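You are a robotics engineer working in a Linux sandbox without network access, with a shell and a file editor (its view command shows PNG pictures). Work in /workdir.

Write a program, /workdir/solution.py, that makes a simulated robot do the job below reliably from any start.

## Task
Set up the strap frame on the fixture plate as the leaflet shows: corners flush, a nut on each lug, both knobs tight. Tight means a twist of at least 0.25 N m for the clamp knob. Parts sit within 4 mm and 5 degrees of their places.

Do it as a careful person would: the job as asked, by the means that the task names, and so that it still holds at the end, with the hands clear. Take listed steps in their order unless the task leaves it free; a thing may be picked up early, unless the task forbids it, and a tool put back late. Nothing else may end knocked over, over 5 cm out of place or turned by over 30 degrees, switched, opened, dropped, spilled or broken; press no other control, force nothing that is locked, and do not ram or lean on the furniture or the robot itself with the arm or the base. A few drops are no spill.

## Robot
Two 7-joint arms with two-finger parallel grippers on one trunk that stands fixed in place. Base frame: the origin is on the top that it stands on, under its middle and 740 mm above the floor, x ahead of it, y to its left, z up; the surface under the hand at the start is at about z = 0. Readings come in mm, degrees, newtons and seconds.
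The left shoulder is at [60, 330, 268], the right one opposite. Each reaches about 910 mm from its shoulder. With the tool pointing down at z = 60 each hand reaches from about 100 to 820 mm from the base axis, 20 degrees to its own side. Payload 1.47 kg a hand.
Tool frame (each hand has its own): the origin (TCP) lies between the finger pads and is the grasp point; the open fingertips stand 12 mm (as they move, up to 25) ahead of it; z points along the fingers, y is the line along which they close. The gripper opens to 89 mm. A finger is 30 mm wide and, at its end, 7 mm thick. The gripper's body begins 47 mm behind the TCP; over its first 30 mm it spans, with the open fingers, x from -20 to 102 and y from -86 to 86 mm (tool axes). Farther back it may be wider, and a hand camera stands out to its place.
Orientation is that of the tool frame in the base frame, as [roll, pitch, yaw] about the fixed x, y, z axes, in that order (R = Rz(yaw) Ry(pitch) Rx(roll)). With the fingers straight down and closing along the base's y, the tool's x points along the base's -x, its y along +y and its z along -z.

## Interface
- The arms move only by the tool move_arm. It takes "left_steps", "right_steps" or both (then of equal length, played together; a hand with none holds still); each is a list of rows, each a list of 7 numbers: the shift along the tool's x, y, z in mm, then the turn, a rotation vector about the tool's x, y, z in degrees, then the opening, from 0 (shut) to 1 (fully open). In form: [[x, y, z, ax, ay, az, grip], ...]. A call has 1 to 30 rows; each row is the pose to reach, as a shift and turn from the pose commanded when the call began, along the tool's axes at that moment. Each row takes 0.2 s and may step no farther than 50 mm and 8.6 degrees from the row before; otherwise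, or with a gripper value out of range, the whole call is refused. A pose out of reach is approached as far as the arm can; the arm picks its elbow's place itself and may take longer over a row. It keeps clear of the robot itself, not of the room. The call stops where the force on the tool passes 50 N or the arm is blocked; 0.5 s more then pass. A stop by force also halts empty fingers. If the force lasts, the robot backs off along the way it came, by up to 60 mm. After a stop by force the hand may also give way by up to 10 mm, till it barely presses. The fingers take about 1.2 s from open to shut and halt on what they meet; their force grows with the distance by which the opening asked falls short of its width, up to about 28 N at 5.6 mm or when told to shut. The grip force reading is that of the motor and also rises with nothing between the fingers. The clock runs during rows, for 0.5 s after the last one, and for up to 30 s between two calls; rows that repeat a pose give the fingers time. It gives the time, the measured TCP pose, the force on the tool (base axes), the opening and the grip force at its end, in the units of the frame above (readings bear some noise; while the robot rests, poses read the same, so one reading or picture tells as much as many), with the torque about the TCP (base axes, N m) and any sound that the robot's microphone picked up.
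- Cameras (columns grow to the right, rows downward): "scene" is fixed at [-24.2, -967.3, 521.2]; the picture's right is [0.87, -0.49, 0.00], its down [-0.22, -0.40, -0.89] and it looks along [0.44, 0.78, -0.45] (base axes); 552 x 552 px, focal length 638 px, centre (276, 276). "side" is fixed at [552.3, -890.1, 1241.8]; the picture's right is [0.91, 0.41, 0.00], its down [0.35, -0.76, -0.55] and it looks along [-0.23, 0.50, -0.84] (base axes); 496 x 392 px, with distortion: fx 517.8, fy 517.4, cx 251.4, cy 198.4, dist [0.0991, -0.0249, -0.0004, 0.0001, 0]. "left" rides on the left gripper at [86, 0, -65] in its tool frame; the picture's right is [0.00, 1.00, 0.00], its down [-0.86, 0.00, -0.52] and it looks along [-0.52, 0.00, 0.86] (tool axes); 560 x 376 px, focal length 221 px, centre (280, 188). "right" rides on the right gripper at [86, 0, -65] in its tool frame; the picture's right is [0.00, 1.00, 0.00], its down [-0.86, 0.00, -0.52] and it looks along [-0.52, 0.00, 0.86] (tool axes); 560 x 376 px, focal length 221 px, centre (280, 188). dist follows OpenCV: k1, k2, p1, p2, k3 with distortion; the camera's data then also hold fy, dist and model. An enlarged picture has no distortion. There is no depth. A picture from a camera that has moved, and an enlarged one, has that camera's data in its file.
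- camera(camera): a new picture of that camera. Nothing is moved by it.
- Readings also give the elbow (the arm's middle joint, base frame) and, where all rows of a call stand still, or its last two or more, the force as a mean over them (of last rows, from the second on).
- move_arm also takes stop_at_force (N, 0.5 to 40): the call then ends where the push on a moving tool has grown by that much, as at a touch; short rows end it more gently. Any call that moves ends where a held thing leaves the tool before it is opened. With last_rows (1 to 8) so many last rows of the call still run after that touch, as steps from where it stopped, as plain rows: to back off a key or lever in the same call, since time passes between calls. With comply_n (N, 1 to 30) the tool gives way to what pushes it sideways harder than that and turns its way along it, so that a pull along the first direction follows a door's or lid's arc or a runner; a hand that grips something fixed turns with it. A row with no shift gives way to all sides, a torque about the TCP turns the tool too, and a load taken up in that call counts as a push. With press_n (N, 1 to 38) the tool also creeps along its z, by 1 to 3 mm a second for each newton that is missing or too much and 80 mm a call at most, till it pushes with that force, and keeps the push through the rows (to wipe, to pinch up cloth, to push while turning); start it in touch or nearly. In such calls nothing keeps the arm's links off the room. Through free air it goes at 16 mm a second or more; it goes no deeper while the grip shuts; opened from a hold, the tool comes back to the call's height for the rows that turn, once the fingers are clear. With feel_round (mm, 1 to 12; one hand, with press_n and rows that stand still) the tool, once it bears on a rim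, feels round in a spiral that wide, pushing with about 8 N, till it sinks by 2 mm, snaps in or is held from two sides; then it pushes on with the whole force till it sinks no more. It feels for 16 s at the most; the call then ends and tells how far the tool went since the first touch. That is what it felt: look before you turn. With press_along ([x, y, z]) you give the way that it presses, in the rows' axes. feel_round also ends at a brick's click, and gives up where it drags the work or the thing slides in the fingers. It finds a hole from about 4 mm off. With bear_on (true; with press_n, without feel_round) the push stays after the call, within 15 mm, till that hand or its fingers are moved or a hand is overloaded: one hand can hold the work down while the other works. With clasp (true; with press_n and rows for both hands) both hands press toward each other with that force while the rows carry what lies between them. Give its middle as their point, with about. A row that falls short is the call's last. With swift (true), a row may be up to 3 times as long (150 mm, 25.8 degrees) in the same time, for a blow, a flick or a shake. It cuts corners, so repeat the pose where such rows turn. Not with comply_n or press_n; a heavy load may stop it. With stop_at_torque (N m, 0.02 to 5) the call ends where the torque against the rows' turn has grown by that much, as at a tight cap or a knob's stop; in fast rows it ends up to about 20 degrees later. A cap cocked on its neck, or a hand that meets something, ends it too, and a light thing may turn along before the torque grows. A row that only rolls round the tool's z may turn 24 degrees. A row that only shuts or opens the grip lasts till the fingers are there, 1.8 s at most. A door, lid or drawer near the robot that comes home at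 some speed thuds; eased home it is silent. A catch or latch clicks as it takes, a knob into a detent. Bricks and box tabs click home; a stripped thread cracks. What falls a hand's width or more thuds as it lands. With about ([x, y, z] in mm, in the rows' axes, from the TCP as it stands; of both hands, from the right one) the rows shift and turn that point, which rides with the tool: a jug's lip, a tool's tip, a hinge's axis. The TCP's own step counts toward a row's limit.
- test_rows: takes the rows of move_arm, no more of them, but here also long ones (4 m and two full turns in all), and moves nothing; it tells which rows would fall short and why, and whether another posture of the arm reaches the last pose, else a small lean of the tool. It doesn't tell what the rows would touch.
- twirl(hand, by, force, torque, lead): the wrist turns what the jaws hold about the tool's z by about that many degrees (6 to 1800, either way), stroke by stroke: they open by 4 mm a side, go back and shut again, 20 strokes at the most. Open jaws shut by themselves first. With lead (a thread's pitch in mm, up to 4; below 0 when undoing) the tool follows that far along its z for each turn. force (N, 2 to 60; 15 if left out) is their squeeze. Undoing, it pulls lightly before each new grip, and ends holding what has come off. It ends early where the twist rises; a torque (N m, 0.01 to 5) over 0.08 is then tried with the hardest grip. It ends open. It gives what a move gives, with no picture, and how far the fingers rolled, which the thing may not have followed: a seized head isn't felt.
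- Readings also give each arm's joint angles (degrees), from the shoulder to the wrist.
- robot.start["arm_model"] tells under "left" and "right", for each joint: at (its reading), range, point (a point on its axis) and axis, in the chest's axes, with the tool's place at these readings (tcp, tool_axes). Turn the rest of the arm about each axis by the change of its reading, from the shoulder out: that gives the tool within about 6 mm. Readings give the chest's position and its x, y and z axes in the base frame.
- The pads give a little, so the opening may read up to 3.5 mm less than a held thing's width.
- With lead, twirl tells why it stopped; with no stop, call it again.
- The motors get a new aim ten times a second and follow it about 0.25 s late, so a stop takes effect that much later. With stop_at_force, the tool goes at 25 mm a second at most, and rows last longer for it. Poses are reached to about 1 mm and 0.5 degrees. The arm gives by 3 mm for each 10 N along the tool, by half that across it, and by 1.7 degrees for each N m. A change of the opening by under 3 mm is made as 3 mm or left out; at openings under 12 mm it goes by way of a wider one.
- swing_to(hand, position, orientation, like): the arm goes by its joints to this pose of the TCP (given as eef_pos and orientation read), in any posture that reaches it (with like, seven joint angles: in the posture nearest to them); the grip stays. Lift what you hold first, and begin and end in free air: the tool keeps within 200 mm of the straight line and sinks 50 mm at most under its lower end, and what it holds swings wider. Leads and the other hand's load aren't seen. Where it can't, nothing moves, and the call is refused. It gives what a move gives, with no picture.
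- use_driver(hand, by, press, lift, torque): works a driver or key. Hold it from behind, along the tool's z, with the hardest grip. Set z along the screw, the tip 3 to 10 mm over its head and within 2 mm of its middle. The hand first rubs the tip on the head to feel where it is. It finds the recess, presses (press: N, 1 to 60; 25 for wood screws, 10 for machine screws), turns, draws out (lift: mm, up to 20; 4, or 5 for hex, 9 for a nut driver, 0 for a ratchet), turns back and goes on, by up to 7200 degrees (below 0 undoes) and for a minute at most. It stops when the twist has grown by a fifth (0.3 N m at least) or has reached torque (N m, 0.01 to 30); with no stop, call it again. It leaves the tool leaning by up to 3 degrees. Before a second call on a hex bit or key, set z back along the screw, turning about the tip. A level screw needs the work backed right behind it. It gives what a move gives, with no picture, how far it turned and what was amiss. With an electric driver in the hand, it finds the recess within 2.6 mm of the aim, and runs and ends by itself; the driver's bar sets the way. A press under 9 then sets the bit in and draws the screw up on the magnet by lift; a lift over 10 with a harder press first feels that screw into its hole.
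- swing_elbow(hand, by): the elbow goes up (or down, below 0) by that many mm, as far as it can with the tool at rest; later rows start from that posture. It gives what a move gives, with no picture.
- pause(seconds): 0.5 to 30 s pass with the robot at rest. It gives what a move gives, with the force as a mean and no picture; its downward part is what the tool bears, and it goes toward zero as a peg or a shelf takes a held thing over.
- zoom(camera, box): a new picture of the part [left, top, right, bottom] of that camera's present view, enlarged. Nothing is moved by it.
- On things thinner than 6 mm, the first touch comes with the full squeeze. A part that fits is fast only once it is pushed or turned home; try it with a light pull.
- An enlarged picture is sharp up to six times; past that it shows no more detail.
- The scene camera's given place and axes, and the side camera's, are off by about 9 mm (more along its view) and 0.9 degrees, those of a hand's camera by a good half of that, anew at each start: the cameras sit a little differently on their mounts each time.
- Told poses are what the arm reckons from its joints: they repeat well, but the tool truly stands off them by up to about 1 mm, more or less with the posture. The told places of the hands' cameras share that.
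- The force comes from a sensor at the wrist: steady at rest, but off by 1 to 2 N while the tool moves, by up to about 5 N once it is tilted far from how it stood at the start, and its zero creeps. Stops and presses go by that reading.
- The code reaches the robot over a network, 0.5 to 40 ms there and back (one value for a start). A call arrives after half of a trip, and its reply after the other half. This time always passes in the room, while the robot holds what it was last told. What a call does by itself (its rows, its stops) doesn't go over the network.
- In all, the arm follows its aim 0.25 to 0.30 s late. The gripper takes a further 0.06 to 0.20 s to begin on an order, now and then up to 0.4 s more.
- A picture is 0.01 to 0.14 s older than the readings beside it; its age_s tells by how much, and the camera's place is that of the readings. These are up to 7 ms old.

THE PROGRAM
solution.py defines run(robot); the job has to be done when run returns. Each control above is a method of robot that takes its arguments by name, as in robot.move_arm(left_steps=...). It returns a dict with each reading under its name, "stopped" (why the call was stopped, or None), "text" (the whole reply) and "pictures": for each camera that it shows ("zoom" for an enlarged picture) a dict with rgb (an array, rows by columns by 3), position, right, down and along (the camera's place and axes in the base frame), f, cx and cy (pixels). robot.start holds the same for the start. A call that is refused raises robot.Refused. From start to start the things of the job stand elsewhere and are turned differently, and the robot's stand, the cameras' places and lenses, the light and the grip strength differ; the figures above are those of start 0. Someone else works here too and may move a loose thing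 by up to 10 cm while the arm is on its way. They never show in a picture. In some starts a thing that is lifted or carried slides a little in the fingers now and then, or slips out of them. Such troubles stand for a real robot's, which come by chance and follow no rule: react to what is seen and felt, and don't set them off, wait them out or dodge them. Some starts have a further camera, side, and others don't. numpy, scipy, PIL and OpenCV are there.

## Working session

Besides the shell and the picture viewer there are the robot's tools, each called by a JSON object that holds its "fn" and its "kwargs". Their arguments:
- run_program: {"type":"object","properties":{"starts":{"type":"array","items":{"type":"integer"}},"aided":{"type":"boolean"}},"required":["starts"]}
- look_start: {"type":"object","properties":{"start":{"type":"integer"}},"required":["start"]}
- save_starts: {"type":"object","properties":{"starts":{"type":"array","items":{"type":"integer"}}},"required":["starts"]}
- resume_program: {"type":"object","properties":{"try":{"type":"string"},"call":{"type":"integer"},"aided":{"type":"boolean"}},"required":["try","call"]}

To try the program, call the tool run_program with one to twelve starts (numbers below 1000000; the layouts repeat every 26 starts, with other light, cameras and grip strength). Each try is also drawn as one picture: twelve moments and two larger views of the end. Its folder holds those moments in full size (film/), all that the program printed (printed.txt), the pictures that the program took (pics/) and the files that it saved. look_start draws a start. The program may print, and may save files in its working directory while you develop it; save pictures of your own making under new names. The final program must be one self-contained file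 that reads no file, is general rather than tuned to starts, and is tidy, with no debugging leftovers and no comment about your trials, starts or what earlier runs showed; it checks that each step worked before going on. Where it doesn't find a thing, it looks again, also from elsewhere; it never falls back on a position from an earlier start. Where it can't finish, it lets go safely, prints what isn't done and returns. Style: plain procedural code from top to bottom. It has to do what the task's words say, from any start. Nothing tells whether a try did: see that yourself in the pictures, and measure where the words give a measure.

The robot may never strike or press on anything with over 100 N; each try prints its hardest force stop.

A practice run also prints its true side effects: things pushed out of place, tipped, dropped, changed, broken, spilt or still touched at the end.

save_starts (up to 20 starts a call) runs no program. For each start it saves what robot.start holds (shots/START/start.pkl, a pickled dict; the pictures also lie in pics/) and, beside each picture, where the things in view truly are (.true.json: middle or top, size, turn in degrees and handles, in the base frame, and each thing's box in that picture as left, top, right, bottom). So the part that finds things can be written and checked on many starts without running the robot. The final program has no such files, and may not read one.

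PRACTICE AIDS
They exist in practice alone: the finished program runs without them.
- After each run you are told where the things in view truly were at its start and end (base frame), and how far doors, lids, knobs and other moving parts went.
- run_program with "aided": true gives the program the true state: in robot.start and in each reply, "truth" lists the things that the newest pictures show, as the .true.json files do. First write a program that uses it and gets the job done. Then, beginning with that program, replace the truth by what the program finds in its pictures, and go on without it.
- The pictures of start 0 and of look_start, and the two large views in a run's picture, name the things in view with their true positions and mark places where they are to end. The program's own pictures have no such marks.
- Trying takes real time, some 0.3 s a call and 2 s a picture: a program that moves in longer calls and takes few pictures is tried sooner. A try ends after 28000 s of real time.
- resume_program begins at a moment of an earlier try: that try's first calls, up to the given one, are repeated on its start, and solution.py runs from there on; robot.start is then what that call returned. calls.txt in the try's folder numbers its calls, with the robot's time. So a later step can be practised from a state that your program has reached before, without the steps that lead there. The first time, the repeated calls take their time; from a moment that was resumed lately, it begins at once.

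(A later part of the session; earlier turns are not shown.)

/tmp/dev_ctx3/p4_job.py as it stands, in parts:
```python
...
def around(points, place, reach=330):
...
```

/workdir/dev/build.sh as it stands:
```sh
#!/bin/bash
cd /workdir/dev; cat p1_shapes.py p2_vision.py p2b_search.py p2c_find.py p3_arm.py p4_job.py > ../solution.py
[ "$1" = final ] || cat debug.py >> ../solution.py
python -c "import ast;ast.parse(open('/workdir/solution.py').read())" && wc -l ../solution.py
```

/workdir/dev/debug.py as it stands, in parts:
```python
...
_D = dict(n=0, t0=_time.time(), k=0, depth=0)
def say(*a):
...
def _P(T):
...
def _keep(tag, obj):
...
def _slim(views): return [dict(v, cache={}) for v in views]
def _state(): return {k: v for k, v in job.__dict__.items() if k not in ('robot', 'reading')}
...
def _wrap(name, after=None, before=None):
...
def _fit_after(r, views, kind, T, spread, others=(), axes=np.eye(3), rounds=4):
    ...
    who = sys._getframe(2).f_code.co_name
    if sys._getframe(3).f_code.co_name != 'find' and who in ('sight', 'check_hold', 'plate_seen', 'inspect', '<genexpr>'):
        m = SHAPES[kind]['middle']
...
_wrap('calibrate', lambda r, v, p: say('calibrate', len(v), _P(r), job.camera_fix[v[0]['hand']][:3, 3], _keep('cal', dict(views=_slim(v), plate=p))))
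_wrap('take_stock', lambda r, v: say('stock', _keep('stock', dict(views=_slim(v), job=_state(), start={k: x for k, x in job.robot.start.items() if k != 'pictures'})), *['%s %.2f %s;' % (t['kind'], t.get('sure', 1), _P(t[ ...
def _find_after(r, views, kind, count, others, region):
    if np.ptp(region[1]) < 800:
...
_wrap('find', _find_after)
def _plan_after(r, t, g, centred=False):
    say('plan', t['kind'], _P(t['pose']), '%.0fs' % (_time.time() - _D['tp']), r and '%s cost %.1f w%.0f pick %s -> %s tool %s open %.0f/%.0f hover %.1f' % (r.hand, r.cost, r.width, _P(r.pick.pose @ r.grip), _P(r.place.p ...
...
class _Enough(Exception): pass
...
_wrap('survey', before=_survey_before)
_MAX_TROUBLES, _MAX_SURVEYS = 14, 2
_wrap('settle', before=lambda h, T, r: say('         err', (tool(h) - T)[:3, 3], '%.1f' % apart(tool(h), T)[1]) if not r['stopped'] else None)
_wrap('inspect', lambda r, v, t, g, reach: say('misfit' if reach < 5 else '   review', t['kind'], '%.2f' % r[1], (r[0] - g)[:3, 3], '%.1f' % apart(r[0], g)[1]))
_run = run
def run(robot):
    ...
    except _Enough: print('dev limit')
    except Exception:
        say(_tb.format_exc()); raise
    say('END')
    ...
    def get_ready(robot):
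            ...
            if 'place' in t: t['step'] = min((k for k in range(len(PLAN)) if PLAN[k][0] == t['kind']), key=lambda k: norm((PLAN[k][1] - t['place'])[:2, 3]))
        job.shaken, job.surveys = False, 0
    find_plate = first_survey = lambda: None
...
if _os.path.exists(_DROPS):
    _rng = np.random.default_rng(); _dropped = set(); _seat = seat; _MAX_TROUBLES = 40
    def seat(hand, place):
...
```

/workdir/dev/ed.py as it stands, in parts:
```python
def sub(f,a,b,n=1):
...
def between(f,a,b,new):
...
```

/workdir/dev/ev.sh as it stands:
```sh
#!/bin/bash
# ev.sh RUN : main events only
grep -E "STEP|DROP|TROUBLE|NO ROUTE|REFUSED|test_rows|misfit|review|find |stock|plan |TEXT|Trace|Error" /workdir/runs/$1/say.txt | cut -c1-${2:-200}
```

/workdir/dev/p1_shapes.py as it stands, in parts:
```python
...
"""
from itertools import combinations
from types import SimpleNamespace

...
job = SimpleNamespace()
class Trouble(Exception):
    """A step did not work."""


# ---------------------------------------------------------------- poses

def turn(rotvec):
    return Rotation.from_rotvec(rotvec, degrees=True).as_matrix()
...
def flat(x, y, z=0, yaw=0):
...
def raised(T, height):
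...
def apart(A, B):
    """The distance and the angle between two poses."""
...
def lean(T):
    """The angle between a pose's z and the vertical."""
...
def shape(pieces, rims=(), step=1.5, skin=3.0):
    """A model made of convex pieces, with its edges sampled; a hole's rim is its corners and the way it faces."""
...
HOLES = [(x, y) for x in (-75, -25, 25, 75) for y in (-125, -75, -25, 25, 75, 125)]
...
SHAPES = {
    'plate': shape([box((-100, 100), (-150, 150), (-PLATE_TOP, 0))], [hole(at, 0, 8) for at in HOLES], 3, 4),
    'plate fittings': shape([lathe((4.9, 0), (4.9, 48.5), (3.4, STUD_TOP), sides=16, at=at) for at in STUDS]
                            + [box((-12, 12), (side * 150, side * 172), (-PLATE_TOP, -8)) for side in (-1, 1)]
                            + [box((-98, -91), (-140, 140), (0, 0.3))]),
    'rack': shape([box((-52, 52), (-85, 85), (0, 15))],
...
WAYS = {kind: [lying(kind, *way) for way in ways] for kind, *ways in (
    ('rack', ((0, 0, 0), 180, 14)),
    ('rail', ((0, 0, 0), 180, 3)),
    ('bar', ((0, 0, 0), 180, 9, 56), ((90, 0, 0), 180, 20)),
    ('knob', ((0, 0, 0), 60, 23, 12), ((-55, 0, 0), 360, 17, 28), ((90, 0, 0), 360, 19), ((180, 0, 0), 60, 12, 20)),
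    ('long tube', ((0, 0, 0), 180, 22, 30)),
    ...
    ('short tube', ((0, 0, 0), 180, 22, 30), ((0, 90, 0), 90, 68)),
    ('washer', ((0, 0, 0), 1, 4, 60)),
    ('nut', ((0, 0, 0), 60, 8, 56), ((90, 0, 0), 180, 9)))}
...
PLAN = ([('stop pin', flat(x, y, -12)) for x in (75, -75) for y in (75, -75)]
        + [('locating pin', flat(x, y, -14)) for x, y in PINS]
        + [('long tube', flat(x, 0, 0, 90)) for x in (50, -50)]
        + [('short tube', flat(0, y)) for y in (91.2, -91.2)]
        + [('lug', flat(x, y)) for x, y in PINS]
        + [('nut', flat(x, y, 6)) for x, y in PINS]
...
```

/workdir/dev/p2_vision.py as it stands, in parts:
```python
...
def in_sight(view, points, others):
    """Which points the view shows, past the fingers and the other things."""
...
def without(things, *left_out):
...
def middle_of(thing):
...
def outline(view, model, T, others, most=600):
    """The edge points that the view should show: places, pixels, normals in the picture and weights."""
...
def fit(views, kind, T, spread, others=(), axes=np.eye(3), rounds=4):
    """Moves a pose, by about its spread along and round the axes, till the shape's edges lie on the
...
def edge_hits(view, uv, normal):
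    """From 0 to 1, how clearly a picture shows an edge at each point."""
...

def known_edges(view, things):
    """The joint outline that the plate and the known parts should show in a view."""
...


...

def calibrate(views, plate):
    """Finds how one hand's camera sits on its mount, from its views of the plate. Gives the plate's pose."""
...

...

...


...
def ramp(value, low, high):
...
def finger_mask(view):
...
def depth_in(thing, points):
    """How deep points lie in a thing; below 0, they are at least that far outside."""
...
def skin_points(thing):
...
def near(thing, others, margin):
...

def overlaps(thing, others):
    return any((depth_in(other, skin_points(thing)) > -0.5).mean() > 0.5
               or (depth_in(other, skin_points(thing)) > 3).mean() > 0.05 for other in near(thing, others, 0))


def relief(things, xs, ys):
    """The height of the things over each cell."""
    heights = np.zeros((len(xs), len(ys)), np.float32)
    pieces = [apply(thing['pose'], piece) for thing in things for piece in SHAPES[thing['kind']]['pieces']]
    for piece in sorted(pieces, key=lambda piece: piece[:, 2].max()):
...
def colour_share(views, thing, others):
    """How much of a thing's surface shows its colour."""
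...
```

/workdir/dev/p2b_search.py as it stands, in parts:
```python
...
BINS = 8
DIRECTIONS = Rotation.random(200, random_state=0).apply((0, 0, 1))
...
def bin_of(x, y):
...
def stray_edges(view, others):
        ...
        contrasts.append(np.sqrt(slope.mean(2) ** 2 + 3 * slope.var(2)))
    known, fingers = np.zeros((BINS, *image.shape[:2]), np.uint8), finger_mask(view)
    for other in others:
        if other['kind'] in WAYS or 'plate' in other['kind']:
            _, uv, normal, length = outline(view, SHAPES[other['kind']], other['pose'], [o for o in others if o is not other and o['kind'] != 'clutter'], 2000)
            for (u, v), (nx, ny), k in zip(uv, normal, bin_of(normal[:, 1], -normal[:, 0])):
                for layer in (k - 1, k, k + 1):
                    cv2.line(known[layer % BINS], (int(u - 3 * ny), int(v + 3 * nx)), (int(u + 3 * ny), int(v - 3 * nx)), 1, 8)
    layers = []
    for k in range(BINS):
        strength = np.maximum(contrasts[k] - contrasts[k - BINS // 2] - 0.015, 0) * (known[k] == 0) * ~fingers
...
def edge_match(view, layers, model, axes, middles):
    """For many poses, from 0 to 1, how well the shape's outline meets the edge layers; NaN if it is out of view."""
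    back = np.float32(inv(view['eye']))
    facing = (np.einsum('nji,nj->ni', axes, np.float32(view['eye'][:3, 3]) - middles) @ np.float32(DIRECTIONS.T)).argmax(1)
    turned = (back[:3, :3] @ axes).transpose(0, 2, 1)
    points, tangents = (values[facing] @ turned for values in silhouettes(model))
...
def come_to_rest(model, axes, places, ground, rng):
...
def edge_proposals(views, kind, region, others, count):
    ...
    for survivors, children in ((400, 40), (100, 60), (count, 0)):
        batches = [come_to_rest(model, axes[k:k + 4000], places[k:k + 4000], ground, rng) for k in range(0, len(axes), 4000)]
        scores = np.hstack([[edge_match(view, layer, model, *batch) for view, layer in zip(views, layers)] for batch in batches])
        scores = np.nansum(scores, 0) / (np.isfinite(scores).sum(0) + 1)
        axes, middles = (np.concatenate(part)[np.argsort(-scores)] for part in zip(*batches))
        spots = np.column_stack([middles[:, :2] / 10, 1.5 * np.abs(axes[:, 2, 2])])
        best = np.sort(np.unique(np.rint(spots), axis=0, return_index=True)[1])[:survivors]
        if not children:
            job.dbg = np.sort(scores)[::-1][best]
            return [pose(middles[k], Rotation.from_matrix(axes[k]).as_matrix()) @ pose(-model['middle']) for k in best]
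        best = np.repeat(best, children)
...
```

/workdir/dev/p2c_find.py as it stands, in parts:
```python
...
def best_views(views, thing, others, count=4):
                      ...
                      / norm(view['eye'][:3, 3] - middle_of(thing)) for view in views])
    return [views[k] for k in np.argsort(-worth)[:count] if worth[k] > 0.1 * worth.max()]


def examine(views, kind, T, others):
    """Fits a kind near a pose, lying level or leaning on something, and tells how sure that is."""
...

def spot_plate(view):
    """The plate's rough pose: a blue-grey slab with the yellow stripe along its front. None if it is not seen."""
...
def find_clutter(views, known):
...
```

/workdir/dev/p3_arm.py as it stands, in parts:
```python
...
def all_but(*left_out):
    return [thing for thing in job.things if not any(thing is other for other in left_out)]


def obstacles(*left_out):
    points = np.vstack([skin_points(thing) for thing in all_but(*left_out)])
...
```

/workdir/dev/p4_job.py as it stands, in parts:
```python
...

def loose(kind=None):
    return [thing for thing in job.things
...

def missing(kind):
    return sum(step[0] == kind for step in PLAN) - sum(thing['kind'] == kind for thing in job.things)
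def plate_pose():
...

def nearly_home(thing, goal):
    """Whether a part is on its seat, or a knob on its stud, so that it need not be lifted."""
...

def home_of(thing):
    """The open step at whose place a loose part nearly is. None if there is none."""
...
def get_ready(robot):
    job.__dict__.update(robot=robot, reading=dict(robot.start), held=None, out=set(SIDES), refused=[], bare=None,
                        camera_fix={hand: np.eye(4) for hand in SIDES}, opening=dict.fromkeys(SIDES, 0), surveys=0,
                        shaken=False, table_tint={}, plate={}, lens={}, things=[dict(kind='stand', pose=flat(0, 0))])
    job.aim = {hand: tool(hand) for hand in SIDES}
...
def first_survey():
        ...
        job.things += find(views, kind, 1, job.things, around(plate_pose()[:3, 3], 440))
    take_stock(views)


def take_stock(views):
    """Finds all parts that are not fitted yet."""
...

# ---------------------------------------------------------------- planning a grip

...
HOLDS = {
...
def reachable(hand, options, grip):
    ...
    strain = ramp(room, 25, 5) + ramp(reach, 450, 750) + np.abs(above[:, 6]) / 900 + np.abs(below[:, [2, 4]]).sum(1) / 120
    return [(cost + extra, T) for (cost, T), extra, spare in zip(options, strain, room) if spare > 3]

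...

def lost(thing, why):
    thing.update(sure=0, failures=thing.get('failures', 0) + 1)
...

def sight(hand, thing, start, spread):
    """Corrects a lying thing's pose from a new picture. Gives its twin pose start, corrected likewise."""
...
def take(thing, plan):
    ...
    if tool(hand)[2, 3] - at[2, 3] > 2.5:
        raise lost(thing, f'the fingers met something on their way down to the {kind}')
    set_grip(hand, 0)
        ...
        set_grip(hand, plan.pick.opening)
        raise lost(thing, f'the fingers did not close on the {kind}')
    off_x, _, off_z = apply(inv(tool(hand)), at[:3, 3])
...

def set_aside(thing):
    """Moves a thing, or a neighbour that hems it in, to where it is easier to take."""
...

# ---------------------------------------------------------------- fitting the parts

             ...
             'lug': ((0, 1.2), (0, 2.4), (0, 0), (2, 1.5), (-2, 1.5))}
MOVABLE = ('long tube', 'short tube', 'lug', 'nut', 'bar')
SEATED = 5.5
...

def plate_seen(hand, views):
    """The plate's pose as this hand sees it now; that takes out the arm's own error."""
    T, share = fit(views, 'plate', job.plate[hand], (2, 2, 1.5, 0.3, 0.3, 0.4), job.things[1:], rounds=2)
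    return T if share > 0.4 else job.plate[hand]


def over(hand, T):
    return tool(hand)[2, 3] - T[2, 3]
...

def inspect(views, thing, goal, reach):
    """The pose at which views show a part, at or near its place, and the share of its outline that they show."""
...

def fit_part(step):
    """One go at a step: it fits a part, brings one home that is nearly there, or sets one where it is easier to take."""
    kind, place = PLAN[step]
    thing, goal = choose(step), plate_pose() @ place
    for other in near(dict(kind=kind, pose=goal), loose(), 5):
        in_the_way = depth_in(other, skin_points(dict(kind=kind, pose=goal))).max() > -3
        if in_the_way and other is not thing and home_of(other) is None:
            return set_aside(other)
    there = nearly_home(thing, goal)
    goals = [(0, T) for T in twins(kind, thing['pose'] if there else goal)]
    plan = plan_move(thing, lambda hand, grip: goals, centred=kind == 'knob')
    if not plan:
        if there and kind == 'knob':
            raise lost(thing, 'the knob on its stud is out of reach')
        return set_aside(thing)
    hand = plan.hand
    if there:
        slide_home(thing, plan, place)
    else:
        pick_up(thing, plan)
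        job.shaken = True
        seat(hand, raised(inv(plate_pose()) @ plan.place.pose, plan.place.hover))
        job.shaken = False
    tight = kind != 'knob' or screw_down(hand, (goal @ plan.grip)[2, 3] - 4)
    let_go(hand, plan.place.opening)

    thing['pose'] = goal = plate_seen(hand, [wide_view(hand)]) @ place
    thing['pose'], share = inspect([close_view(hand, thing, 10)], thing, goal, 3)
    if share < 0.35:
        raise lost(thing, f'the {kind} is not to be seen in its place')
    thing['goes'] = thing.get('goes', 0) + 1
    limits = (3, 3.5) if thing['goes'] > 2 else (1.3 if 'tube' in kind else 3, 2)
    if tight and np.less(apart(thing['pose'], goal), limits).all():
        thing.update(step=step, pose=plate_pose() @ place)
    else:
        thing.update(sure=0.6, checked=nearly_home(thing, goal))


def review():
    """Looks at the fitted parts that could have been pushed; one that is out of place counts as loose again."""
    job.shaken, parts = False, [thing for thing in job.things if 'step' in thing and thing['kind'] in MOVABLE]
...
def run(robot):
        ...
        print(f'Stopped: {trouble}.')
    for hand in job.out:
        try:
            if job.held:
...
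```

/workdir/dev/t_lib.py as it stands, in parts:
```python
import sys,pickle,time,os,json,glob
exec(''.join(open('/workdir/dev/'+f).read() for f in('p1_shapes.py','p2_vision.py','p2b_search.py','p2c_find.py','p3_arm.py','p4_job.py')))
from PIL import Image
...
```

```bash
cd /workdir; cp -r dev /tmp/dev_ctx6; cat > /tmp/e.py <<'E'
from ed import *
between('p2_vision.py','def known_edges(view, things):','def calibrate(views, plate):','''def known_edges(view, things, low=-np.inf, high=np.inf):
    """The joint outline that the plate and the parts among the things should show, between two pixels of a view."""
    outlines = []
    for thing in things:
        if thing['kind'] in WAYS or 'plate' in thing['kind']:
            key = thing['kind'], thing['pose'].tobytes()
            if key not in view['cache']:
                view['cache'][key] = outline(view, SHAPES[thing['kind']], thing['pose'], (), 3000)
            outlines.append(view['cache'][key])
    points, uv, normal, weight = (np.concatenate(part) for part in zip(*outlines))
    keep = ((uv > low) & (uv < high)).all(1)
    keep[keep] = in_sight(view, points[keep], things)
    return points[keep], uv[keep], normal[keep], weight[keep]


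def own_share(views, thing, others):
    """How much of a thing's outline the views show. Edges that other things account for do not count,
    and those of them that show where the thing would hide them count against it."""
    found, total = 0, 1e-6
    for view in views:
        _, uv, normal, weight = outline(view, SHAPES[thing['kind']], thing['pose'], others)
        if len(uv) < 8:
            continue
        gap = 3 * max(1, view['f'] / norm(view['eye'][:3, 3] - middle_of(thing)))
        points, known_uv, known_normal, known_weight = known_edges(view, others, uv.min(0) - gap, uv.max(0) + gap)
        mine, theirs = (np.column_stack([place / gap, across[:, 0] ** 2 - across[:, 1] ** 2, 2 * across.prod(1)])
                        for place, across in ((uv, normal), (known_uv, known_normal)))
        own = cKDTree(theirs).query(mine)[0] > 1
        covered = ~in_sight(view, points, [thing]) & (cKDTree(mine).query(theirs)[0] > 1)
        found += (weight * own) @ edge_hits(view, uv, normal)
        total += weight @ np.where(own, 1, 0.25)
        if covered.any():
            found -= 0.5 * known_weight[covered] @ edge_hits(view, known_uv[covered], known_normal[covered])
    return found / total


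''')
between('p2_vision.py','def overlaps(thing, others):','def relief(','''def overlaps(thing, others):
    """Whether a thing would be inside one of the others. An upright pin may be in a hole of the plate."""
    pegged = 'pin' in thing['kind'] and lean(thing['pose']) < 5
    depths = (depth_in(other, skin_points(thing)) for other in near(thing, others, 0)
              if not (pegged and other['kind'] == 'plate'))
    return any((depth > -0.5).mean() > 0.5 or (depth > 3).mean() > 0.05 for depth in depths)


''')
between('p2b_search.py','    known, fingers = np.zeros(','    layers = []\n    for k in range(BINS)','''    known, fingers = np.zeros((BINS, *image.shape[:2]), np.uint8), finger_mask(view)
    _, uv, normal, _ = known_edges(view, others)
    for place, tangent in zip(uv, normal[:, ::-1] * (1, -1)):
        ends = np.int32([place - 3 * tangent, place + 3 * tangent]).tolist()
        for layer in bin_of(*tangent) + np.arange(-1, 2):
            cv2.line(known[layer % BINS], *ends, 1, 8)
''')
sub('p2b_search.py','''    facing = (np.einsum('nji,nj->ni', axes, np.float32(view['eye'][:3, 3]) - middles) @ np.float32(DIRECTIONS.T)).argmax(1)
''','''    sights = np.einsum('nji,nj->ni', axes, np.float32(view['eye'][:3, 3]) - middles)
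    facing = (sights @ np.float32(DIRECTIONS.T)).argmax(1)
''')
sub('p2b_search.py','''        batches = [come_to_rest(model, axes[k:k + 4000], places[k:k + 4000], ground, rng) for k in range(0, len(axes), 4000)]
        scores = np.hstack([[edge_match(view, layer, model, *batch) for view, layer in zip(views, layers)] for batch in batches])
''','''        batches = [come_to_rest(model, axes[k:k + 4000], places[k:k + 4000], ground, rng)
                   for k in range(0, len(axes), 4000)]
        scores = np.hstack([[edge_match(view, layer, model, *batch) for view, layer in zip(views, layers)]
                            for batch in batches])
''')
sub('p2b_search.py','''            job.dbg = np.sort(scores)[::-1][best]
''','')
between('p2c_find.py','def examine(views, kind, T, others):','def spot_plate(view):','''def rating(views, thing, others):
    """From 0 to 1, how sure it is that a thing lies as its pose says."""
    views = best_views(views, thing, others)
    if not views or overlaps(thing, others):
        return 0.0
    colour = ramp(colour_share(views, thing, others), -0.1, 0.4)
    return own_share(views, thing, others) * colour * (1 if len(views) > 1 else 0.7)


def examine(views, kind, T, others):
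    """Fits a kind near a pose, lying level or leaning on something, and tells how sure that is."""
    thing, radius = dict(kind=kind, pose=T, sure=0.0), SHAPES[kind]['radius']
    views = best_views(views, thing, others)
    if not views:
        return thing
    thing['pose'], share = fit(views, kind, T, (6, 6, 0, 0, 0, min(25, 500 / radius)), others)
    thing['sure'] = rating(views, thing, others)
    if len(views) > 1 and share > 0.2 and thing['sure'] < 0.8:
        sway = min(22, 500 / radius)
        leaning = dict(kind=kind, pose=fit(views, kind, thing['pose'], (4, 4, 6, sway, sway, sway / 2), others,
                                           rounds=5)[0])
        skin = skin_points(leaning)
        propped = any(depth_in(other, skin).max() > -2.5 for other in near(leaning, others, 5))
        leaning['sure'] = rating(views, leaning, others) - (0.07 if propped else 0.22)
        changed = abs(lean(leaning['pose']) - lean(T)) > 2 or abs(middle_of(leaning) - middle_of(thing))[2] > 2.5
        if changed and skin[:, 2].min() > -2 and leaning['sure'] > thing['sure']:
            return leaning
    return thing


def surest(views, candidates, count, others):
    """Up to so many of the candidates, each of which is sure even where the ones before it are there."""
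    found = []
    while len(found) < count:
        candidates = [thing for thing in candidates if thing['sure'] > 0.3]
        if not candidates:
            break
        found.append(max(candidates, key=lambda thing: thing['sure']))
        candidates = [dict(thing, sure=min(thing['sure'], rating(views, thing, others + found)))
                      if near(thing, found, 40) else thing for thing in without(candidates, *found)]
    return found


def find(views, kind, count, others, region, guesses=()):
    """Up to so many things of a kind, the surest first: at the guessed poses, by its colour in each way
    that it can lie, and at last by its edges alone."""
    searches = [partial(proposals, views, kind, way, region, others, count + 3) for way in WAYS[kind]]
    searches += [partial(edge_proposals, views, kind, region, others, count + 7)] * (kind in HOLDS)
    candidates, found = [examine(views, kind, T, others) for T in guesses], []
    for search in searches:
        for T in search():
            thing = examine(views, kind, T, others)
            candidates.append(dict(thing, sure=thing['sure'] - 0.04 * (lean(T) > 3)))
        found = surest(views, candidates, count, others)
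        if sum(thing['sure'] > 0.62 for thing in found) == count:
            break
    return found


''')
sub('p1_shapes.py','from itertools import combinations\n','from functools import partial\nfrom itertools import combinations\n')
sub('p3_arm.py','''    return [thing for thing in job.things if not any(thing is other for other in left_out)]


def obstacles''','''    return without(job.things, *left_out)


def obstacles''')
E
PYTHONPATH=dev python /tmp/e.py
cat > dev/t_rev.py <<'E'
# ratings of fitted parts in saved look_round views near the plate
exec(open('/workdir/dev/t_lib.py').read())
for a in sys.argv[1:]:
    r,k=a.split(':'); d=get(r,int(k)); V=d['views']; t0=time.time(); job.things=list(d['others'])
    f=find(V,d['kind'],1,job.things,d['region']); print(a,d['kind'],['%.2f %s'%(t['sure'],P_(t['pose'])) for t in f],'was',['%.2f %s'%(t['sure'],P_(t['pose'])) for t in d['found']],'%.0fs'%(time.time()-t0))
    job.things+=f; plate=plate_seen(V[0]['hand'],V); o=[]
    for t in job.things:
        if 'step' in t:
            g=plate@PLAN[t['step']][1]; T,sh=inspect(V,t,g,8); ot=all_but(t); th=dict(t,pose=T); sk=skin_points(th)
            vis=sum(outline(v,SHAPES[t['kind']],T,ot)[3].sum() for v in V)/sum(outline(v,SHAPES[t['kind']],T,())[3].sum()+1 for v in V)
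            o.append('%d:%.2f/%.2f v%.1f'%(t['step'],sh,own_share(V,th,ot),vis)+(' d%.0f,%.0f'%apart(T,g) if np.greater(apart(T,g),(2.5,3)).any() else ''))
    print('    ',' '.join(sorted(o,key=lambda s:int(s.split(':')[0]))),flush=True)
E
export OMP_NUM_THREADS=1; (python dev/t_rev.py 019_start11:48 019_start11:55 019_start4:99 019_start4:109 019_start4:251 019_start7:196 019_start7:272 > /tmp/c1.txt 2>&1 &) ; python dev/t_rev.py 019_start7:317 019_start7:338 019_start9:176 019_start9:274 019_start9:304 019_start9:320 019_start9:322 > /tmp/c2.txt 2>&1; sleep 20; cat /tmp/c1.txt /tmp/c2.txt
```

```text
019_start11:48 stop pin ['0.66 [334.2 217.1 28.0|y-155.7 L91.0]'] was ['0.61 [333.9 217.0 29.4|y-155.1 L89.4]'] 3s
     0:0.87/0.88 v0.7 1:0.68/0.69 v0.7 2:0.11/-0.06 v1.0
019_start11:55 stop pin ['0.67 [426.7 295.9 12.5|y-115.1 L90.0]'] was ['0.67 [426.7 295.9 12.5|y-115.1 L90.0]'] 4s
     0:0.84/0.90 v0.7 1:0.56/0.57 v0.7 2:0.17/-0.23 v0.7
019_start4:99 long tube ['0.52 [354.0 197.5 23.2|y-87.2 L13.0]'] was ['0.45 [354.0 197.5 23.2|y-87.2 L13.0]'] 11s
     0:0.07/-0.17 v0.7 1:0.90/0.91 v0.9 2:0.88/0.91 v0.9 3:0.85/0.84 v0.9 4:0.85/0.76 v0.4 5:0.87/0.78 v0.8 6:0.14/-0.02 v0.7
019_start4:109 long tube ['0.57 [356.9 196.8 18.1|y-267.1 L0.0]'] was ['0.48 [356.9 196.8 18.3|y-267.1 L0.0]'] 9s
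     0:0.06/-0.11 v1.0 1:0.89/0.95 v1.0 2:0.87/0.89 v0.9 3:0.81/0.81 v0.9 4:0.80/0.66 v0.4 5:0.83/0.74 v0.8
019_start4:251 nut ['0.88 [351.4 176.6 18.2|y-259.0 L0.6]'] was ['0.74 [351.4 176.6 18.2|y-259.0 L0.6]'] 8s
     0:0.10/-0.10 v0.8 d5,0 1:0.87/0.89 v0.8 2:0.86/0.80 v0.8 3:0.85/0.79 v0.8 4:0.77/0.82 v0.3 5:0.83/0.83 v0.3 6:0.53/0.50 v1.0 7:0.81/0.85 v0.9 8:0.67/0.48 v1.0 9:0.72/0.54 v1.0 10:0.89/0.66 v0.5 11:0.85/0.82 v0.6
019_start7:196 nut ['0.84 [278.5 -91.2 43.0|y-79.3 L0.9]'] was ['0.74 [278.5 -91.2 43.0|y-79.3 L0.9]'] 20s
     0:0.86/0.87 v0.7 1:0.91/0.91 v0.8 2:0.82/0.80 v0.8 3:0.81/0.79 v0.9 4:0.83/0.84 v0.3 5:0.70/0.77 v0.3 6:0.63/0.60 v0.9 7:0.64/0.64 v0.9 8:0.66/0.60 v0.9 9:0.64/0.37 v0.9 10:0.86/0.60 v0.4 11:0.86/0.84 v0.6
019_start7:272 bar ['0.80 [436.3 116.6 16.3|y-181.0 L15.5]'] was ['0.76 [436.3 116.6 16.3|y-181.0 L15.5]'] 7s
     0:0.78/0.76 v1.0 1:0.81/0.79 v0.9 2:0.89/0.82 v0.6 3:0.90/0.85 v0.5 4:0.92/0.73 v0.2 5:0.93/0.89 v0.3 6:0.67/0.58 v0.9 7:0.84/0.86 v0.9 8:0.68/0.52 v0.8 9:0.72/0.59 v0.7 10:0.80/0.65 v0.6 11:0.75/0.68 v0.4 12:0.82/0.68 v0.8 13:0.82/0.70 v0.7
019_start7:317 washer ['0.50 [336.7 -98.6 29.9|y-262.7 L98.8]'] was ['0.52 [337.7 -98.7 29.9|y-263.0 L98.8]'] 15s
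     0:0.82/0.83 v0.8 1:0.87/0.88 v0.8 2:0.86/0.84 v0.8 3:0.85/0.78 v0.8 4:0.91/0.83 v0.2 5:0.91/0.47 v0.2 6:0.66/0.63 v0.7 7:0.74/0.71 v0.7 8:0.69/0.59 v0.8 9:0.66/0.31 v0.7 10:0.69/0.52 v0.4 11:0.88/0.82 v0.5 12:0.79/0.64 v0.8 13:0.70/0.60 v0.9 14:0.92/0.88 v1.0 15:0.87/0.88 v1.0
019_start7:338 washer ['0.82 [338.0 -87.7 30.3|y-91.6 L89.3]'] was ['0.66 [338.0 -87.7 30.3|y-91.6 L89.3]'] 14s
     0:0.83/0.86 v0.7 1:0.88/0.90 v0.8 2:0.87/0.85 v0.7 3:0.84/0.83 v0.8 4:0.92/0.84 v0.3 5:0.88/0.50 v0.3 6:0.71/0.67 v0.7 7:0.73/0.70 v0.7 8:0.76/0.66 v0.5 9:0.72/0.56 v0.9 10:0.80/0.78 v0.4 11:0.84/0.71 v0.5 12:0.66/0.64 v0.6 13:0.77/0.68 v0.8 14:0.92/0.92 v0.9 15:0.84/0.84 v0.9
019_start9:176 lug ['0.77 [356.8 154.7 37.1|y-198.3 L33.1]'] was ['0.65 [356.8 154.7 37.1|y-198.3 L33.1]'] 10s
     0:0.83/0.85 v0.9 1:0.85/0.90 v0.9 2:0.25/-0.33 v0.7 3:0.85/0.79 v0.7 4:0.63/0.76 v0.3 5:0.89/0.80 v0.7 6:0.55/0.45 v0.9 7:0.80/0.82 v0.9 8:0.72/0.62 v0.9 9:0.63/0.48 v0.9 10:0.94/0.78 v0.7
019_start9:274 bar ['0.72 [386.3 248.2 35.1|y-98.3 L92.1]'] was ['0.73 [387.5 238.3 34.8|y-98.3 L87.9]'] 8s
     0:0.88/0.90 v0.9 1:0.85/0.86 v0.8 2:0.25/-0.19 v0.6 d5,0 3:0.84/0.74 v0.7 4:0.87/0.47 v0.2 5:0.90/0.85 v0.2 6:0.50/0.34 v0.8 7:0.78/0.78 v0.8 8:0.59/0.48 v0.9 d7,6 9:0.72/0.57 v0.9 10:0.86/0.84 v0.5 11:0.84/0.75 v0.4 12:0.82/0.64 v0.7 d1,16 13:0.76/0.69 v0.8 14:0.79/0.73 v1.0
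019_start9:304 short tube ['0.49 [328.5 221.2 25.7|y-185.9 L10.3]'] was ['0.54 [349.8 11.2 17.9|y-179.8 L0.0]'] 14s
     0:0.86/0.89 v0.8 1:0.86/0.85 v0.8 2:0.25/-0.16 v0.7 d4,0 3:0.85/0.75 v0.7 4:0.88/0.45 v0.2 5:0.92/0.84 v0.3 6:0.51/0.41 v0.8 7:0.76/0.75 v0.8 9:0.73/0.55 v1.0 10:0.89/0.83 v0.8 11:0.87/0.70 v0.4 13:0.80/0.68 v0.8 14:0.81/0.77 v1.0
019_start9:320 short tube [] was ['0.37 [330.6 38.5 42.9|y-0.2 L0.0]'] 12s
     0:0.78/0.72 v0.7 1:0.84/0.83 v0.8 2:0.34/-0.24 v0.5 d7,0 3:0.88/0.87 v0.7 4:0.00/0.00 v0.0 5:0.85/0.37 v0.2 6:0.61/0.65 v0.9 7:0.74/0.75 v0.8 9:0.69/0.60 v1.0 10:0.34/0.28 v0.6 11:0.85/0.77 v0.8 13:0.76/0.67 v0.8 14:0.91/0.90 v0.9
019_start9:322 short tube [] was ['0.50 [251.2 107.0 18.7|y-269.9 L10.9]'] 13s
     0:0.88/0.89 v0.5 1:0.89/0.90 v0.6 2:0.21/-0.17 v0.9 3:0.78/0.64 v0.7 4:0.81/0.82 v0.4 5:0.90/0.87 v0.3 6:0.71/0.70 v0.8 7:0.74/0.74 v0.8 9:0.73/0.70 v0.8 10:0.64/0.43 v0.5 11:0.84/0.66 v0.4 13:0.77/0.67 v0.8 14:0.95/0.93 v0.9
```

```bash
cd /workdir; cat > /tmp/e.py <<'E'
from ed import *
f='p4_job.py'
sub('p1_shapes.py',"('washer', ((0, 0, 0), 1, 4, 60)),","('washer', ((0, 0, 0), 1, 4, 60), ((90, 0, 0), 180, 18)),")
between(f,'def loose(kind=None):','def missing(kind):','''def parts():
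    return [thing for thing in job.things if thing['kind'] in HOLDS]


def loose(kind=None):
    return [thing for thing in parts() if 'step' not in thing and kind in (None, thing['kind'])]


''')
between(f,'def nearly_home(thing, goal):','def home_of(thing):','''def misfit(thing, goal):
    """How far a part is from a goal and, unless it is round, by what angle."""
    distance, angle = apart(thing['pose'], nearest_twin(thing, goal))
    return distance, angle * (thing['kind'] in MOVABLE)


def nearly_home(thing, goal):
    """Whether a part is on its seat, or a knob on its stud, so that it need not be lifted."""
    kind, shift = thing['kind'], (thing['pose'] - goal)[:3, 3]
    if kind == 'knob':
        return norm(shift[:2]) < 5 and lean(thing['pose']) < 12
    close = np.less(misfit(thing, goal), (12, 9)).all() if 'tube' in kind else norm(shift[:2]) < 4
    return close and -3 < shift[2] < (12 if kind == 'nut' else 2.5) and upright(thing)


def upright(thing):
    return min(lean(T) for T in twins(thing['kind'], thing['pose'])) < 3


''')
sub(f,"    return close and -3 < shift[2] < (12 if kind == 'nut' else 2.5) and upright(thing)\n\n\ndef upright(thing):\n    return min(lean(T) for T in twins(thing['kind'], thing['pose'])) < 3\n","    return close and -3 < shift[2] < (12 if kind == 'nut' else 2.5) and lean(thing['pose']) < 3\n")
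sub(f,"refused=[], bare=None,","refused=[], mishaps=[],")
sub(f,"shaken=False, table_tint={}, plate={}, lens={}, things=[dict(kind='stand', pose=flat(0, 0))])","shaken=False, unfound=0, bare=None, table_tint={}, plate={}, lens={},\n                        things=[dict(kind='stand', pose=flat(0, 0))])")
between(f,'''    take_stock(views)


def take_stock(views):''','# ---------------------------------------------------------------- planning a grip','''    map_bench(views)


def plate_seen(hand, views):
    """The plate's pose as this hand sees it now; that takes out the arm's own error."""
    T, share = fit(views, 'plate', job.plate[hand], (2, 2, 1.5, 0.3, 0.3, 0.4), job.things[1:], rounds=2)
    return T if share > 0.4 else job.plate[hand]


def inspect(views, thing, goal, reach):
    """The pose at which views show a part, at or near its place, and the share of its outline that they show."""
    kind = thing['kind']
    if 'tube' in kind:
        trials = [(goal, (r, r, 0, 0, 0, 100 * r / SHAPES[kind]['radius'])) for r in {2, reach}]
    else:
        yaws = (0, 20, -20) if WAYS[kind][0].period == 60 else (0,)
        trials = [(goal @ flat(0, 0, 0, yaw), (0.7, 0.7, 5, 0, 0, min(10, 3 * reach))) for yaw in yaws]
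    return max((fit(views, kind, *trial, all_but(thing)) for trial in trials), key=lambda found: found[1])


def within(thing, region):
    return all(low < value < high for value, (low, high) in zip(middle_of(thing), region))


def still_there(views, thing, plate):
    """Checks a part against new views and notes where it is now. A fitted one that has shifted is loose again."""
    others, skin = all_but(thing), skin_points(thing)[::5]
    views = [view for view in best_views(views, thing, others) if in_sight(view, skin, others).mean() > 0.35]
    if len(views) < 2:
        return True
    if 'step' not in thing:
        thing.update(examine(views, thing['kind'], thing['pose'], others))
        return thing['sure'] > 0.3
    goal = plate @ PLAN[thing['step']][1]
    seen = dict(thing, pose=inspect(views, thing, goal, 8)[0])
    sure = own_share(views, seen, others)
    if sure > 0.25 and np.greater(misfit(seen, goal), (2.7, 3.5)).any():
        del thing['step']
        thing.update(pose=seen['pose'], sure=sure, checked=sure > 0.45 and nearly_home(seen, goal))
    return sure > 0.12


def add_missing(views, region, last_seen):
    """Looks for the parts that are not on the list: where they were, where they fit, and all over a region."""
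    for kind in (kind for kind in WAYS if kind in HOLDS and missing(kind)):
        seats = [place for name, place in PLAN if name == kind]
        if 'pin' in kind:
            seats = [flat(x, y, seats[0][2, 3]) for x, y in HOLES]
        guesses = [dict(kind=kind, pose=plate_pose() @ place) for place in seats] + list(last_seen)
        guesses = [thing['pose'] for thing in guesses if thing['kind'] == kind and within(thing, region)
                   and colour_share(views, thing, job.things) > 0.2]
        job.things += find(views, kind, missing(kind), job.things, region, guesses)


def take_stock(views, region, last_seen=()):
    """Brings the list of the parts in a region up to date."""
    listed, closest = [thing for thing in parts() if within(thing, region)], best_views(views, job.things[0], ())
    plate = plate_seen(closest[0]['hand'], closest) if closest else plate_pose()
    add_missing(views, region, last_seen)
    while gone := [thing for thing in listed if not still_there(views, thing, plate)]:
        job.things, listed, last_seen = all_but(*gone), without(listed, *gone), [*last_seen, *gone]
        add_missing(views, region, last_seen)


def map_bench(views):
    """Finds all loose parts anew, what else stands on the bench, and where it is bare."""
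    last_seen = loose()
    job.things = [thing for thing in all_but(*last_seen) if thing['kind'] != 'clutter']
    take_stock(views, (BENCH[0], around(plate_pose()[:3, 3], 750 if job.surveys else 600)[1]), last_seen)
    job.things += find_clutter(views, job.things)
    xs, ys = (np.arange(low, high, 5.0) for low, high in BENCH)
    job.bare = np.nan_to_num(from_above(views, 'table', xs, ys, 0)).max(0) > 0.5


def nearest_hand(point):
    return min(SIDES, key=lambda hand: abs(norm((point - shoulder(hand))[:2]) - 380) - 80 * (hand in job.out))


def look_round_plate():
    middle = plate_pose()[:3, 3]
    return look_round(nearest_hand(middle), middle, 240, panorama)


def survey():
    """Looks over the whole bench again, from other places than before."""
    job.surveys += 1
    hands = sorted(SIDES, key=lambda hand: hand not in job.out)
    views = [view for hand in hands for view in look_over_side(hand, (0, 35, -35)[job.surveys % 3])]
    map_bench(views + look_round_plate())
    job.unfound = len(PLAN) - len(parts())


def review():
    """Makes sure that the fitted parts are still in their places."""
    if len(open_steps()) < len(PLAN):
        take_stock(look_round_plate(), around(plate_pose()[:3, 3], 240))
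    job.shaken = False


def look_for(thing, reach):
    """Takes stock of what is within reach of a thing's last place."""
    point, job.things = np.array((*middle_of(thing)[:2], 10)), all_but(thing)
    views = look_round(nearest_hand(point), point, 200 + 0.6 * reach, panorama)
    if len(views) > 1 or not thing['sure']:
        take_stock(views, around(point, reach + SHAPES[thing['kind']]['radius']), [thing])
    else:
        job.things.append(thing)
    for other in loose():
        if reach < 100 and within(other, around(point, reach)):
            other['checked'] = True


def doubtful(thing):
    return not thing.get('checked') and (thing['sure'] < 0.5 or lean(thing['pose']) > 1 or on_plate(thing))


def mishaps_at(thing):
    return sum(norm((T[:3, 3] - middle_of(thing))[:2]) < SHAPES[thing['kind']]['radius'] + 15 for T in job.mishaps)


def choose(step):
    """The loose part to take for a step. A doubtful one gets a closer look, a missing one a new survey."""
    kind, surveys = PLAN[step][0], 0
    for _ in range(12):
        thing = max((thing for thing in loose(kind) if home_of(thing) in (None, step)), default=None,
                    key=lambda thing: 3 * (home_of(thing) == step) + on_plate(thing) + min(thing['sure'], 0.6)
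                    + thing['sure'] / 100 - lean(thing['pose']) / 500 - 0.2 * mishaps_at(thing))
        if not thing and surveys == 2:
            break
        if not thing or mishaps_at(thing) % 4 == 3 and not surveys:
            survey()
            surveys += 1
        elif doubtful(thing):
            look_for(thing, 40)
        else:
            return thing
    raise Hopeless(f'no {kind} is to be found')


''')
sub('p1_shapes.py','''    """A step did not work."""
''','''    """A step did not work."""


class Hopeless(Exception):
    """The job cannot be finished."""
''')
sub('p2c_find.py','worth[k] > 0.1 * worth.max()]','worth[k] > 0.1 * worth.max()]')
sub(f,'''    return [(cost + extra, T) for (cost, T), extra, spare in zip(options, strain, room) if spare > 3]''','''    strain += [sum(np.less(apart(P, failed), (15, 20)).all() for failed in job.mishaps) for P in poses]
    return [(cost + extra, T) for (cost, T), extra, spare in zip(options, strain, room) if spare > 3]''')
between(f,'def lost(thing, why):','def sight(','''def lost(thing, why, T=None):
    """Notes that a thing has to be looked for, and the pose at which that came out."""
    job.mishaps.append(thing['pose'] if T is None else T)
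    thing['sure'] = 0
    return Trouble(why)


''')
sub(f,"on their way down to the {kind}')","on their way down to the {kind}', at)")
sub(f,"did not close on the {kind}')","did not close on the {kind}', at)")
between(f,'def set_aside(thing):','# ---------------------------------------------------------------- fitting the parts','''def cover_of(thing):
    """A part that keeps this one from being lifted. None if there is none."""
    for other in near(thing, parts(), 20):
        counts = [(depth_in(other, skin_points(thing) + up * Z) > 1.5).sum() for up in (0, 4, 8, 14, 20)]
        if max(counts) > 2 * counts[0] + 8:
            return other
    return None


def gap_between(thing, other):
    return -depth_in(other, skin_points(thing)).max()


def set_aside(thing):
    """Moves a part to where it is easier to take, or else one that lies on it or hems it in."""
    neighbours = [other for other in near(thing, parts(), 25) if gap_between(thing, other) < 25]
    neighbours.sort(key=lambda other: 50 * bool(cover_of(other)) + 25 * ('step' in other) + gap_between(thing, other))
    for mover in [thing] + neighbours:
        for _ in range(3):
            mover = cover_of(mover) or mover
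        if 'step' not in mover and doubtful(mover):
            return look_for(mover, 40)
        plan = None if mover['kind'] == 'knob' and 'step' in mover else plan_set_down(mover)
        if plan:
            mover.pop('step', None)
            pick_up(mover, plan)
            return set_down(plan.hand, plan.place)
    raise lost(thing, f"there is no way to grip the {thing['kind']}")


''')
between(f,'''def plate_seen(hand, views):
    """The plate's pose as this hand sees it now; that takes out the arm's own error."""
    T, share = fit(views, 'plate', job.plate[hand], (2, 2, 1.5, 0.3, 0.3, 0.4), job.things[1:], rounds=2)
    return T if share > 0.4 else job.plate[hand]


def over(''','def over(hand, T):','')
s=open('/workdir/dev/'+f).read(); i=s.rindex('def inspect(views'); 
s=s[:i]+'''def fit_part(step):
    """One go at a step: it fits a part, brings one home that is nearly there, or makes way for that."""
    kind, place = PLAN[step]
    thing, goal = choose(step), plate_pose() @ place
    if step != open_steps()[0]:
        return
    for other in without(loose(), thing):
        if home_of(other) is None and (on_plate(other, 0) or gap_between(dict(kind=kind, pose=goal), other) < 3):
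            return set_aside(other)
    there = nearly_home(thing, goal)
    goals = [(0, T) for T in twins(kind, thing['pose'] if there else goal)]
    plan = (there or not cover_of(thing)) and plan_move(thing, lambda hand, grip: goals, centred=kind == 'knob')
    if not plan:
        if there and kind == 'knob':
            raise lost(thing, 'the knob on its stud is out of reach')
        return set_aside(thing)
    hand = plan.hand
    if there:
        slide_home(thing, plan, place)
    else:
        pick_up(thing, plan)
        seat(hand, raised(inv(plate_pose()) @ plan.place.pose, max(plan.place.hover, LET_SLIDE.get(kind, 0))))
    tight = kind != 'knob' or screw_down(hand, (goal @ plan.grip)[2, 3] - 4)
    let_go(hand, plan.place.opening)

    thing['pose'] = goal = plate_seen(hand, [wide_view(hand)]) @ place
    thing['pose'], share = inspect([close_view(hand, thing, 10)], thing, goal, 3)
    if share < 0.35:
        raise lost(thing, f'the {kind} is not to be seen in its place')
    thing['goes'] = thing.get('goes', 0) + 1
    limits = (2.6, 3.4) if thing['goes'] > 2 else (1.3 if 'tube' in kind else 2.6, 2)
    if tight and np.less(misfit(thing, goal), limits).all():
        thing.update(step=step, pose=plate_pose() @ place)
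    else:
        thing.update(sure=0.6, checked=nearly_home(thing, goal))


def complete(last):
    """Works on, in order, till all steps up to this one are done."""
    why = 'a part does not stay in its place'
    for _ in range(30):
        try:
            if job.held:
                free_hand()
            while astray := [thing for thing in loose() if not thing['sure']]:
                look_for(astray[0], 170)
            if job.shaken:
                review()
            if len(PLAN) - len(parts()) > job.unfound:
                survey()
            if min(open_steps(), default=len(PLAN)) > last:
                return
            fit_part(open_steps()[0])
        except (Trouble, job.robot.Refused) as trouble:
            why, job.shaken = trouble, True
            print(f'Trying again: {why}.')
    raise Hopeless(why)


def run(robot):
    try:
        get_ready(robot)
        find_plate()
        first_survey()
        for step, (kind, _) in enumerate(PLAN):
            job.shaken = kind in ('bar', 'knob') and kind != PLAN[step - 1][0]
            complete(step)
        job.shaken = True
        complete(len(PLAN) - 1)
    except (Hopeless, Trouble, robot.Refused) as trouble:
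        print(f'Stopped: {trouble}.')
'''+s[s.index('    for hand in job.out:\n        try:'):]
open('/workdir/dev/'+f,'w').write(s)
sub(f,"MOVABLE = (","\n# From how far over its seat a part is left to slide down by itself.\nLET_SLIDE = {'nut': 4.5}\nMOVABLE = (")
g='debug.py'
sub(g,"_wrap('take_stock', lambda r, v: say('stock'","_wrap('map_bench', lambda r, v: say('stock'")
between(g,"def _find_after(","def _plan_after(",'''def _ts_before(views, region, last_seen=()):
    _D['had'] = [(t, 'step' in t) for t in parts()]
    if np.ptp(region[1]) < 800: _D['tk'] = _keep('take', dict(views=_slim(views), region=region, last_seen=last_seen, job=_state()))
def _ts_after(r, views, region, last_seen=()):
    if np.ptp(region[1]) < 800:
        had = [t for t, _ in _D['had']]; d = lambda t: '%s %.2f %s;' % (t['kind'], t['sure'], _P(t['pose']))
        say('find', _D['tk'], '%dv r%.0f' % (len(views), np.ptp(region[1]) / 2), 'NEW', *map(d, without(parts(), *had)), *['GONE ' + t['kind'] + _P(t['pose']) for t in without(had, *parts())], *['SHIFTED ' + d(t) for t, f in _D['had'] if f and 'step' not in t])
_wrap('take_stock', _ts_after, _ts_before)
_wrap('set_aside', before=lambda t: say('ASIDE', t['kind'], _P(t['pose'])))
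''')
sub(g,"'%.1f' % apart(r[0], g)[1]))","'%.1f' % misfit(dict(t, pose=r[0]), g)[1]) if reach < 5 or r[1] < 0.45 or max(misfit(dict(t, pose=r[0]), g)) > 2 else None)")
sub(g,"    if sys._getframe(3).f_code.co_name != 'find' and who in","    if len(views) == 1 and sys._getframe(3).f_code.co_name != 'find' and who in")
sub(g,"_MAX_TROUBLES, _MAX_SURVEYS = 14, 2","_MAX_TROUBLES, _MAX_SURVEYS = 14, 4")
sub(g,"job.shaken, job.surveys = False, 0","job.shaken, job.surveys, job.unfound, job.mishaps = False, 0, 0, []")
sub(g,"_MAX_TROUBLES = 40","_MAX_TROUBLES = 20")
sub(g,"    except Exception:\n","    except Exception:\n")
E
PYTHONPATH=dev python /tmp/e.py; sed -i 's/"STEP|DROP|/"STEP|ASIDE|DROP|/' dev/ev.sh; dev/build.sh; python --version; python -m pyflakes solution.py 2>&1 | head
```

```text
2023 ../solution.py
Python 3.13.15
python3.13: No module named pyflakes
```

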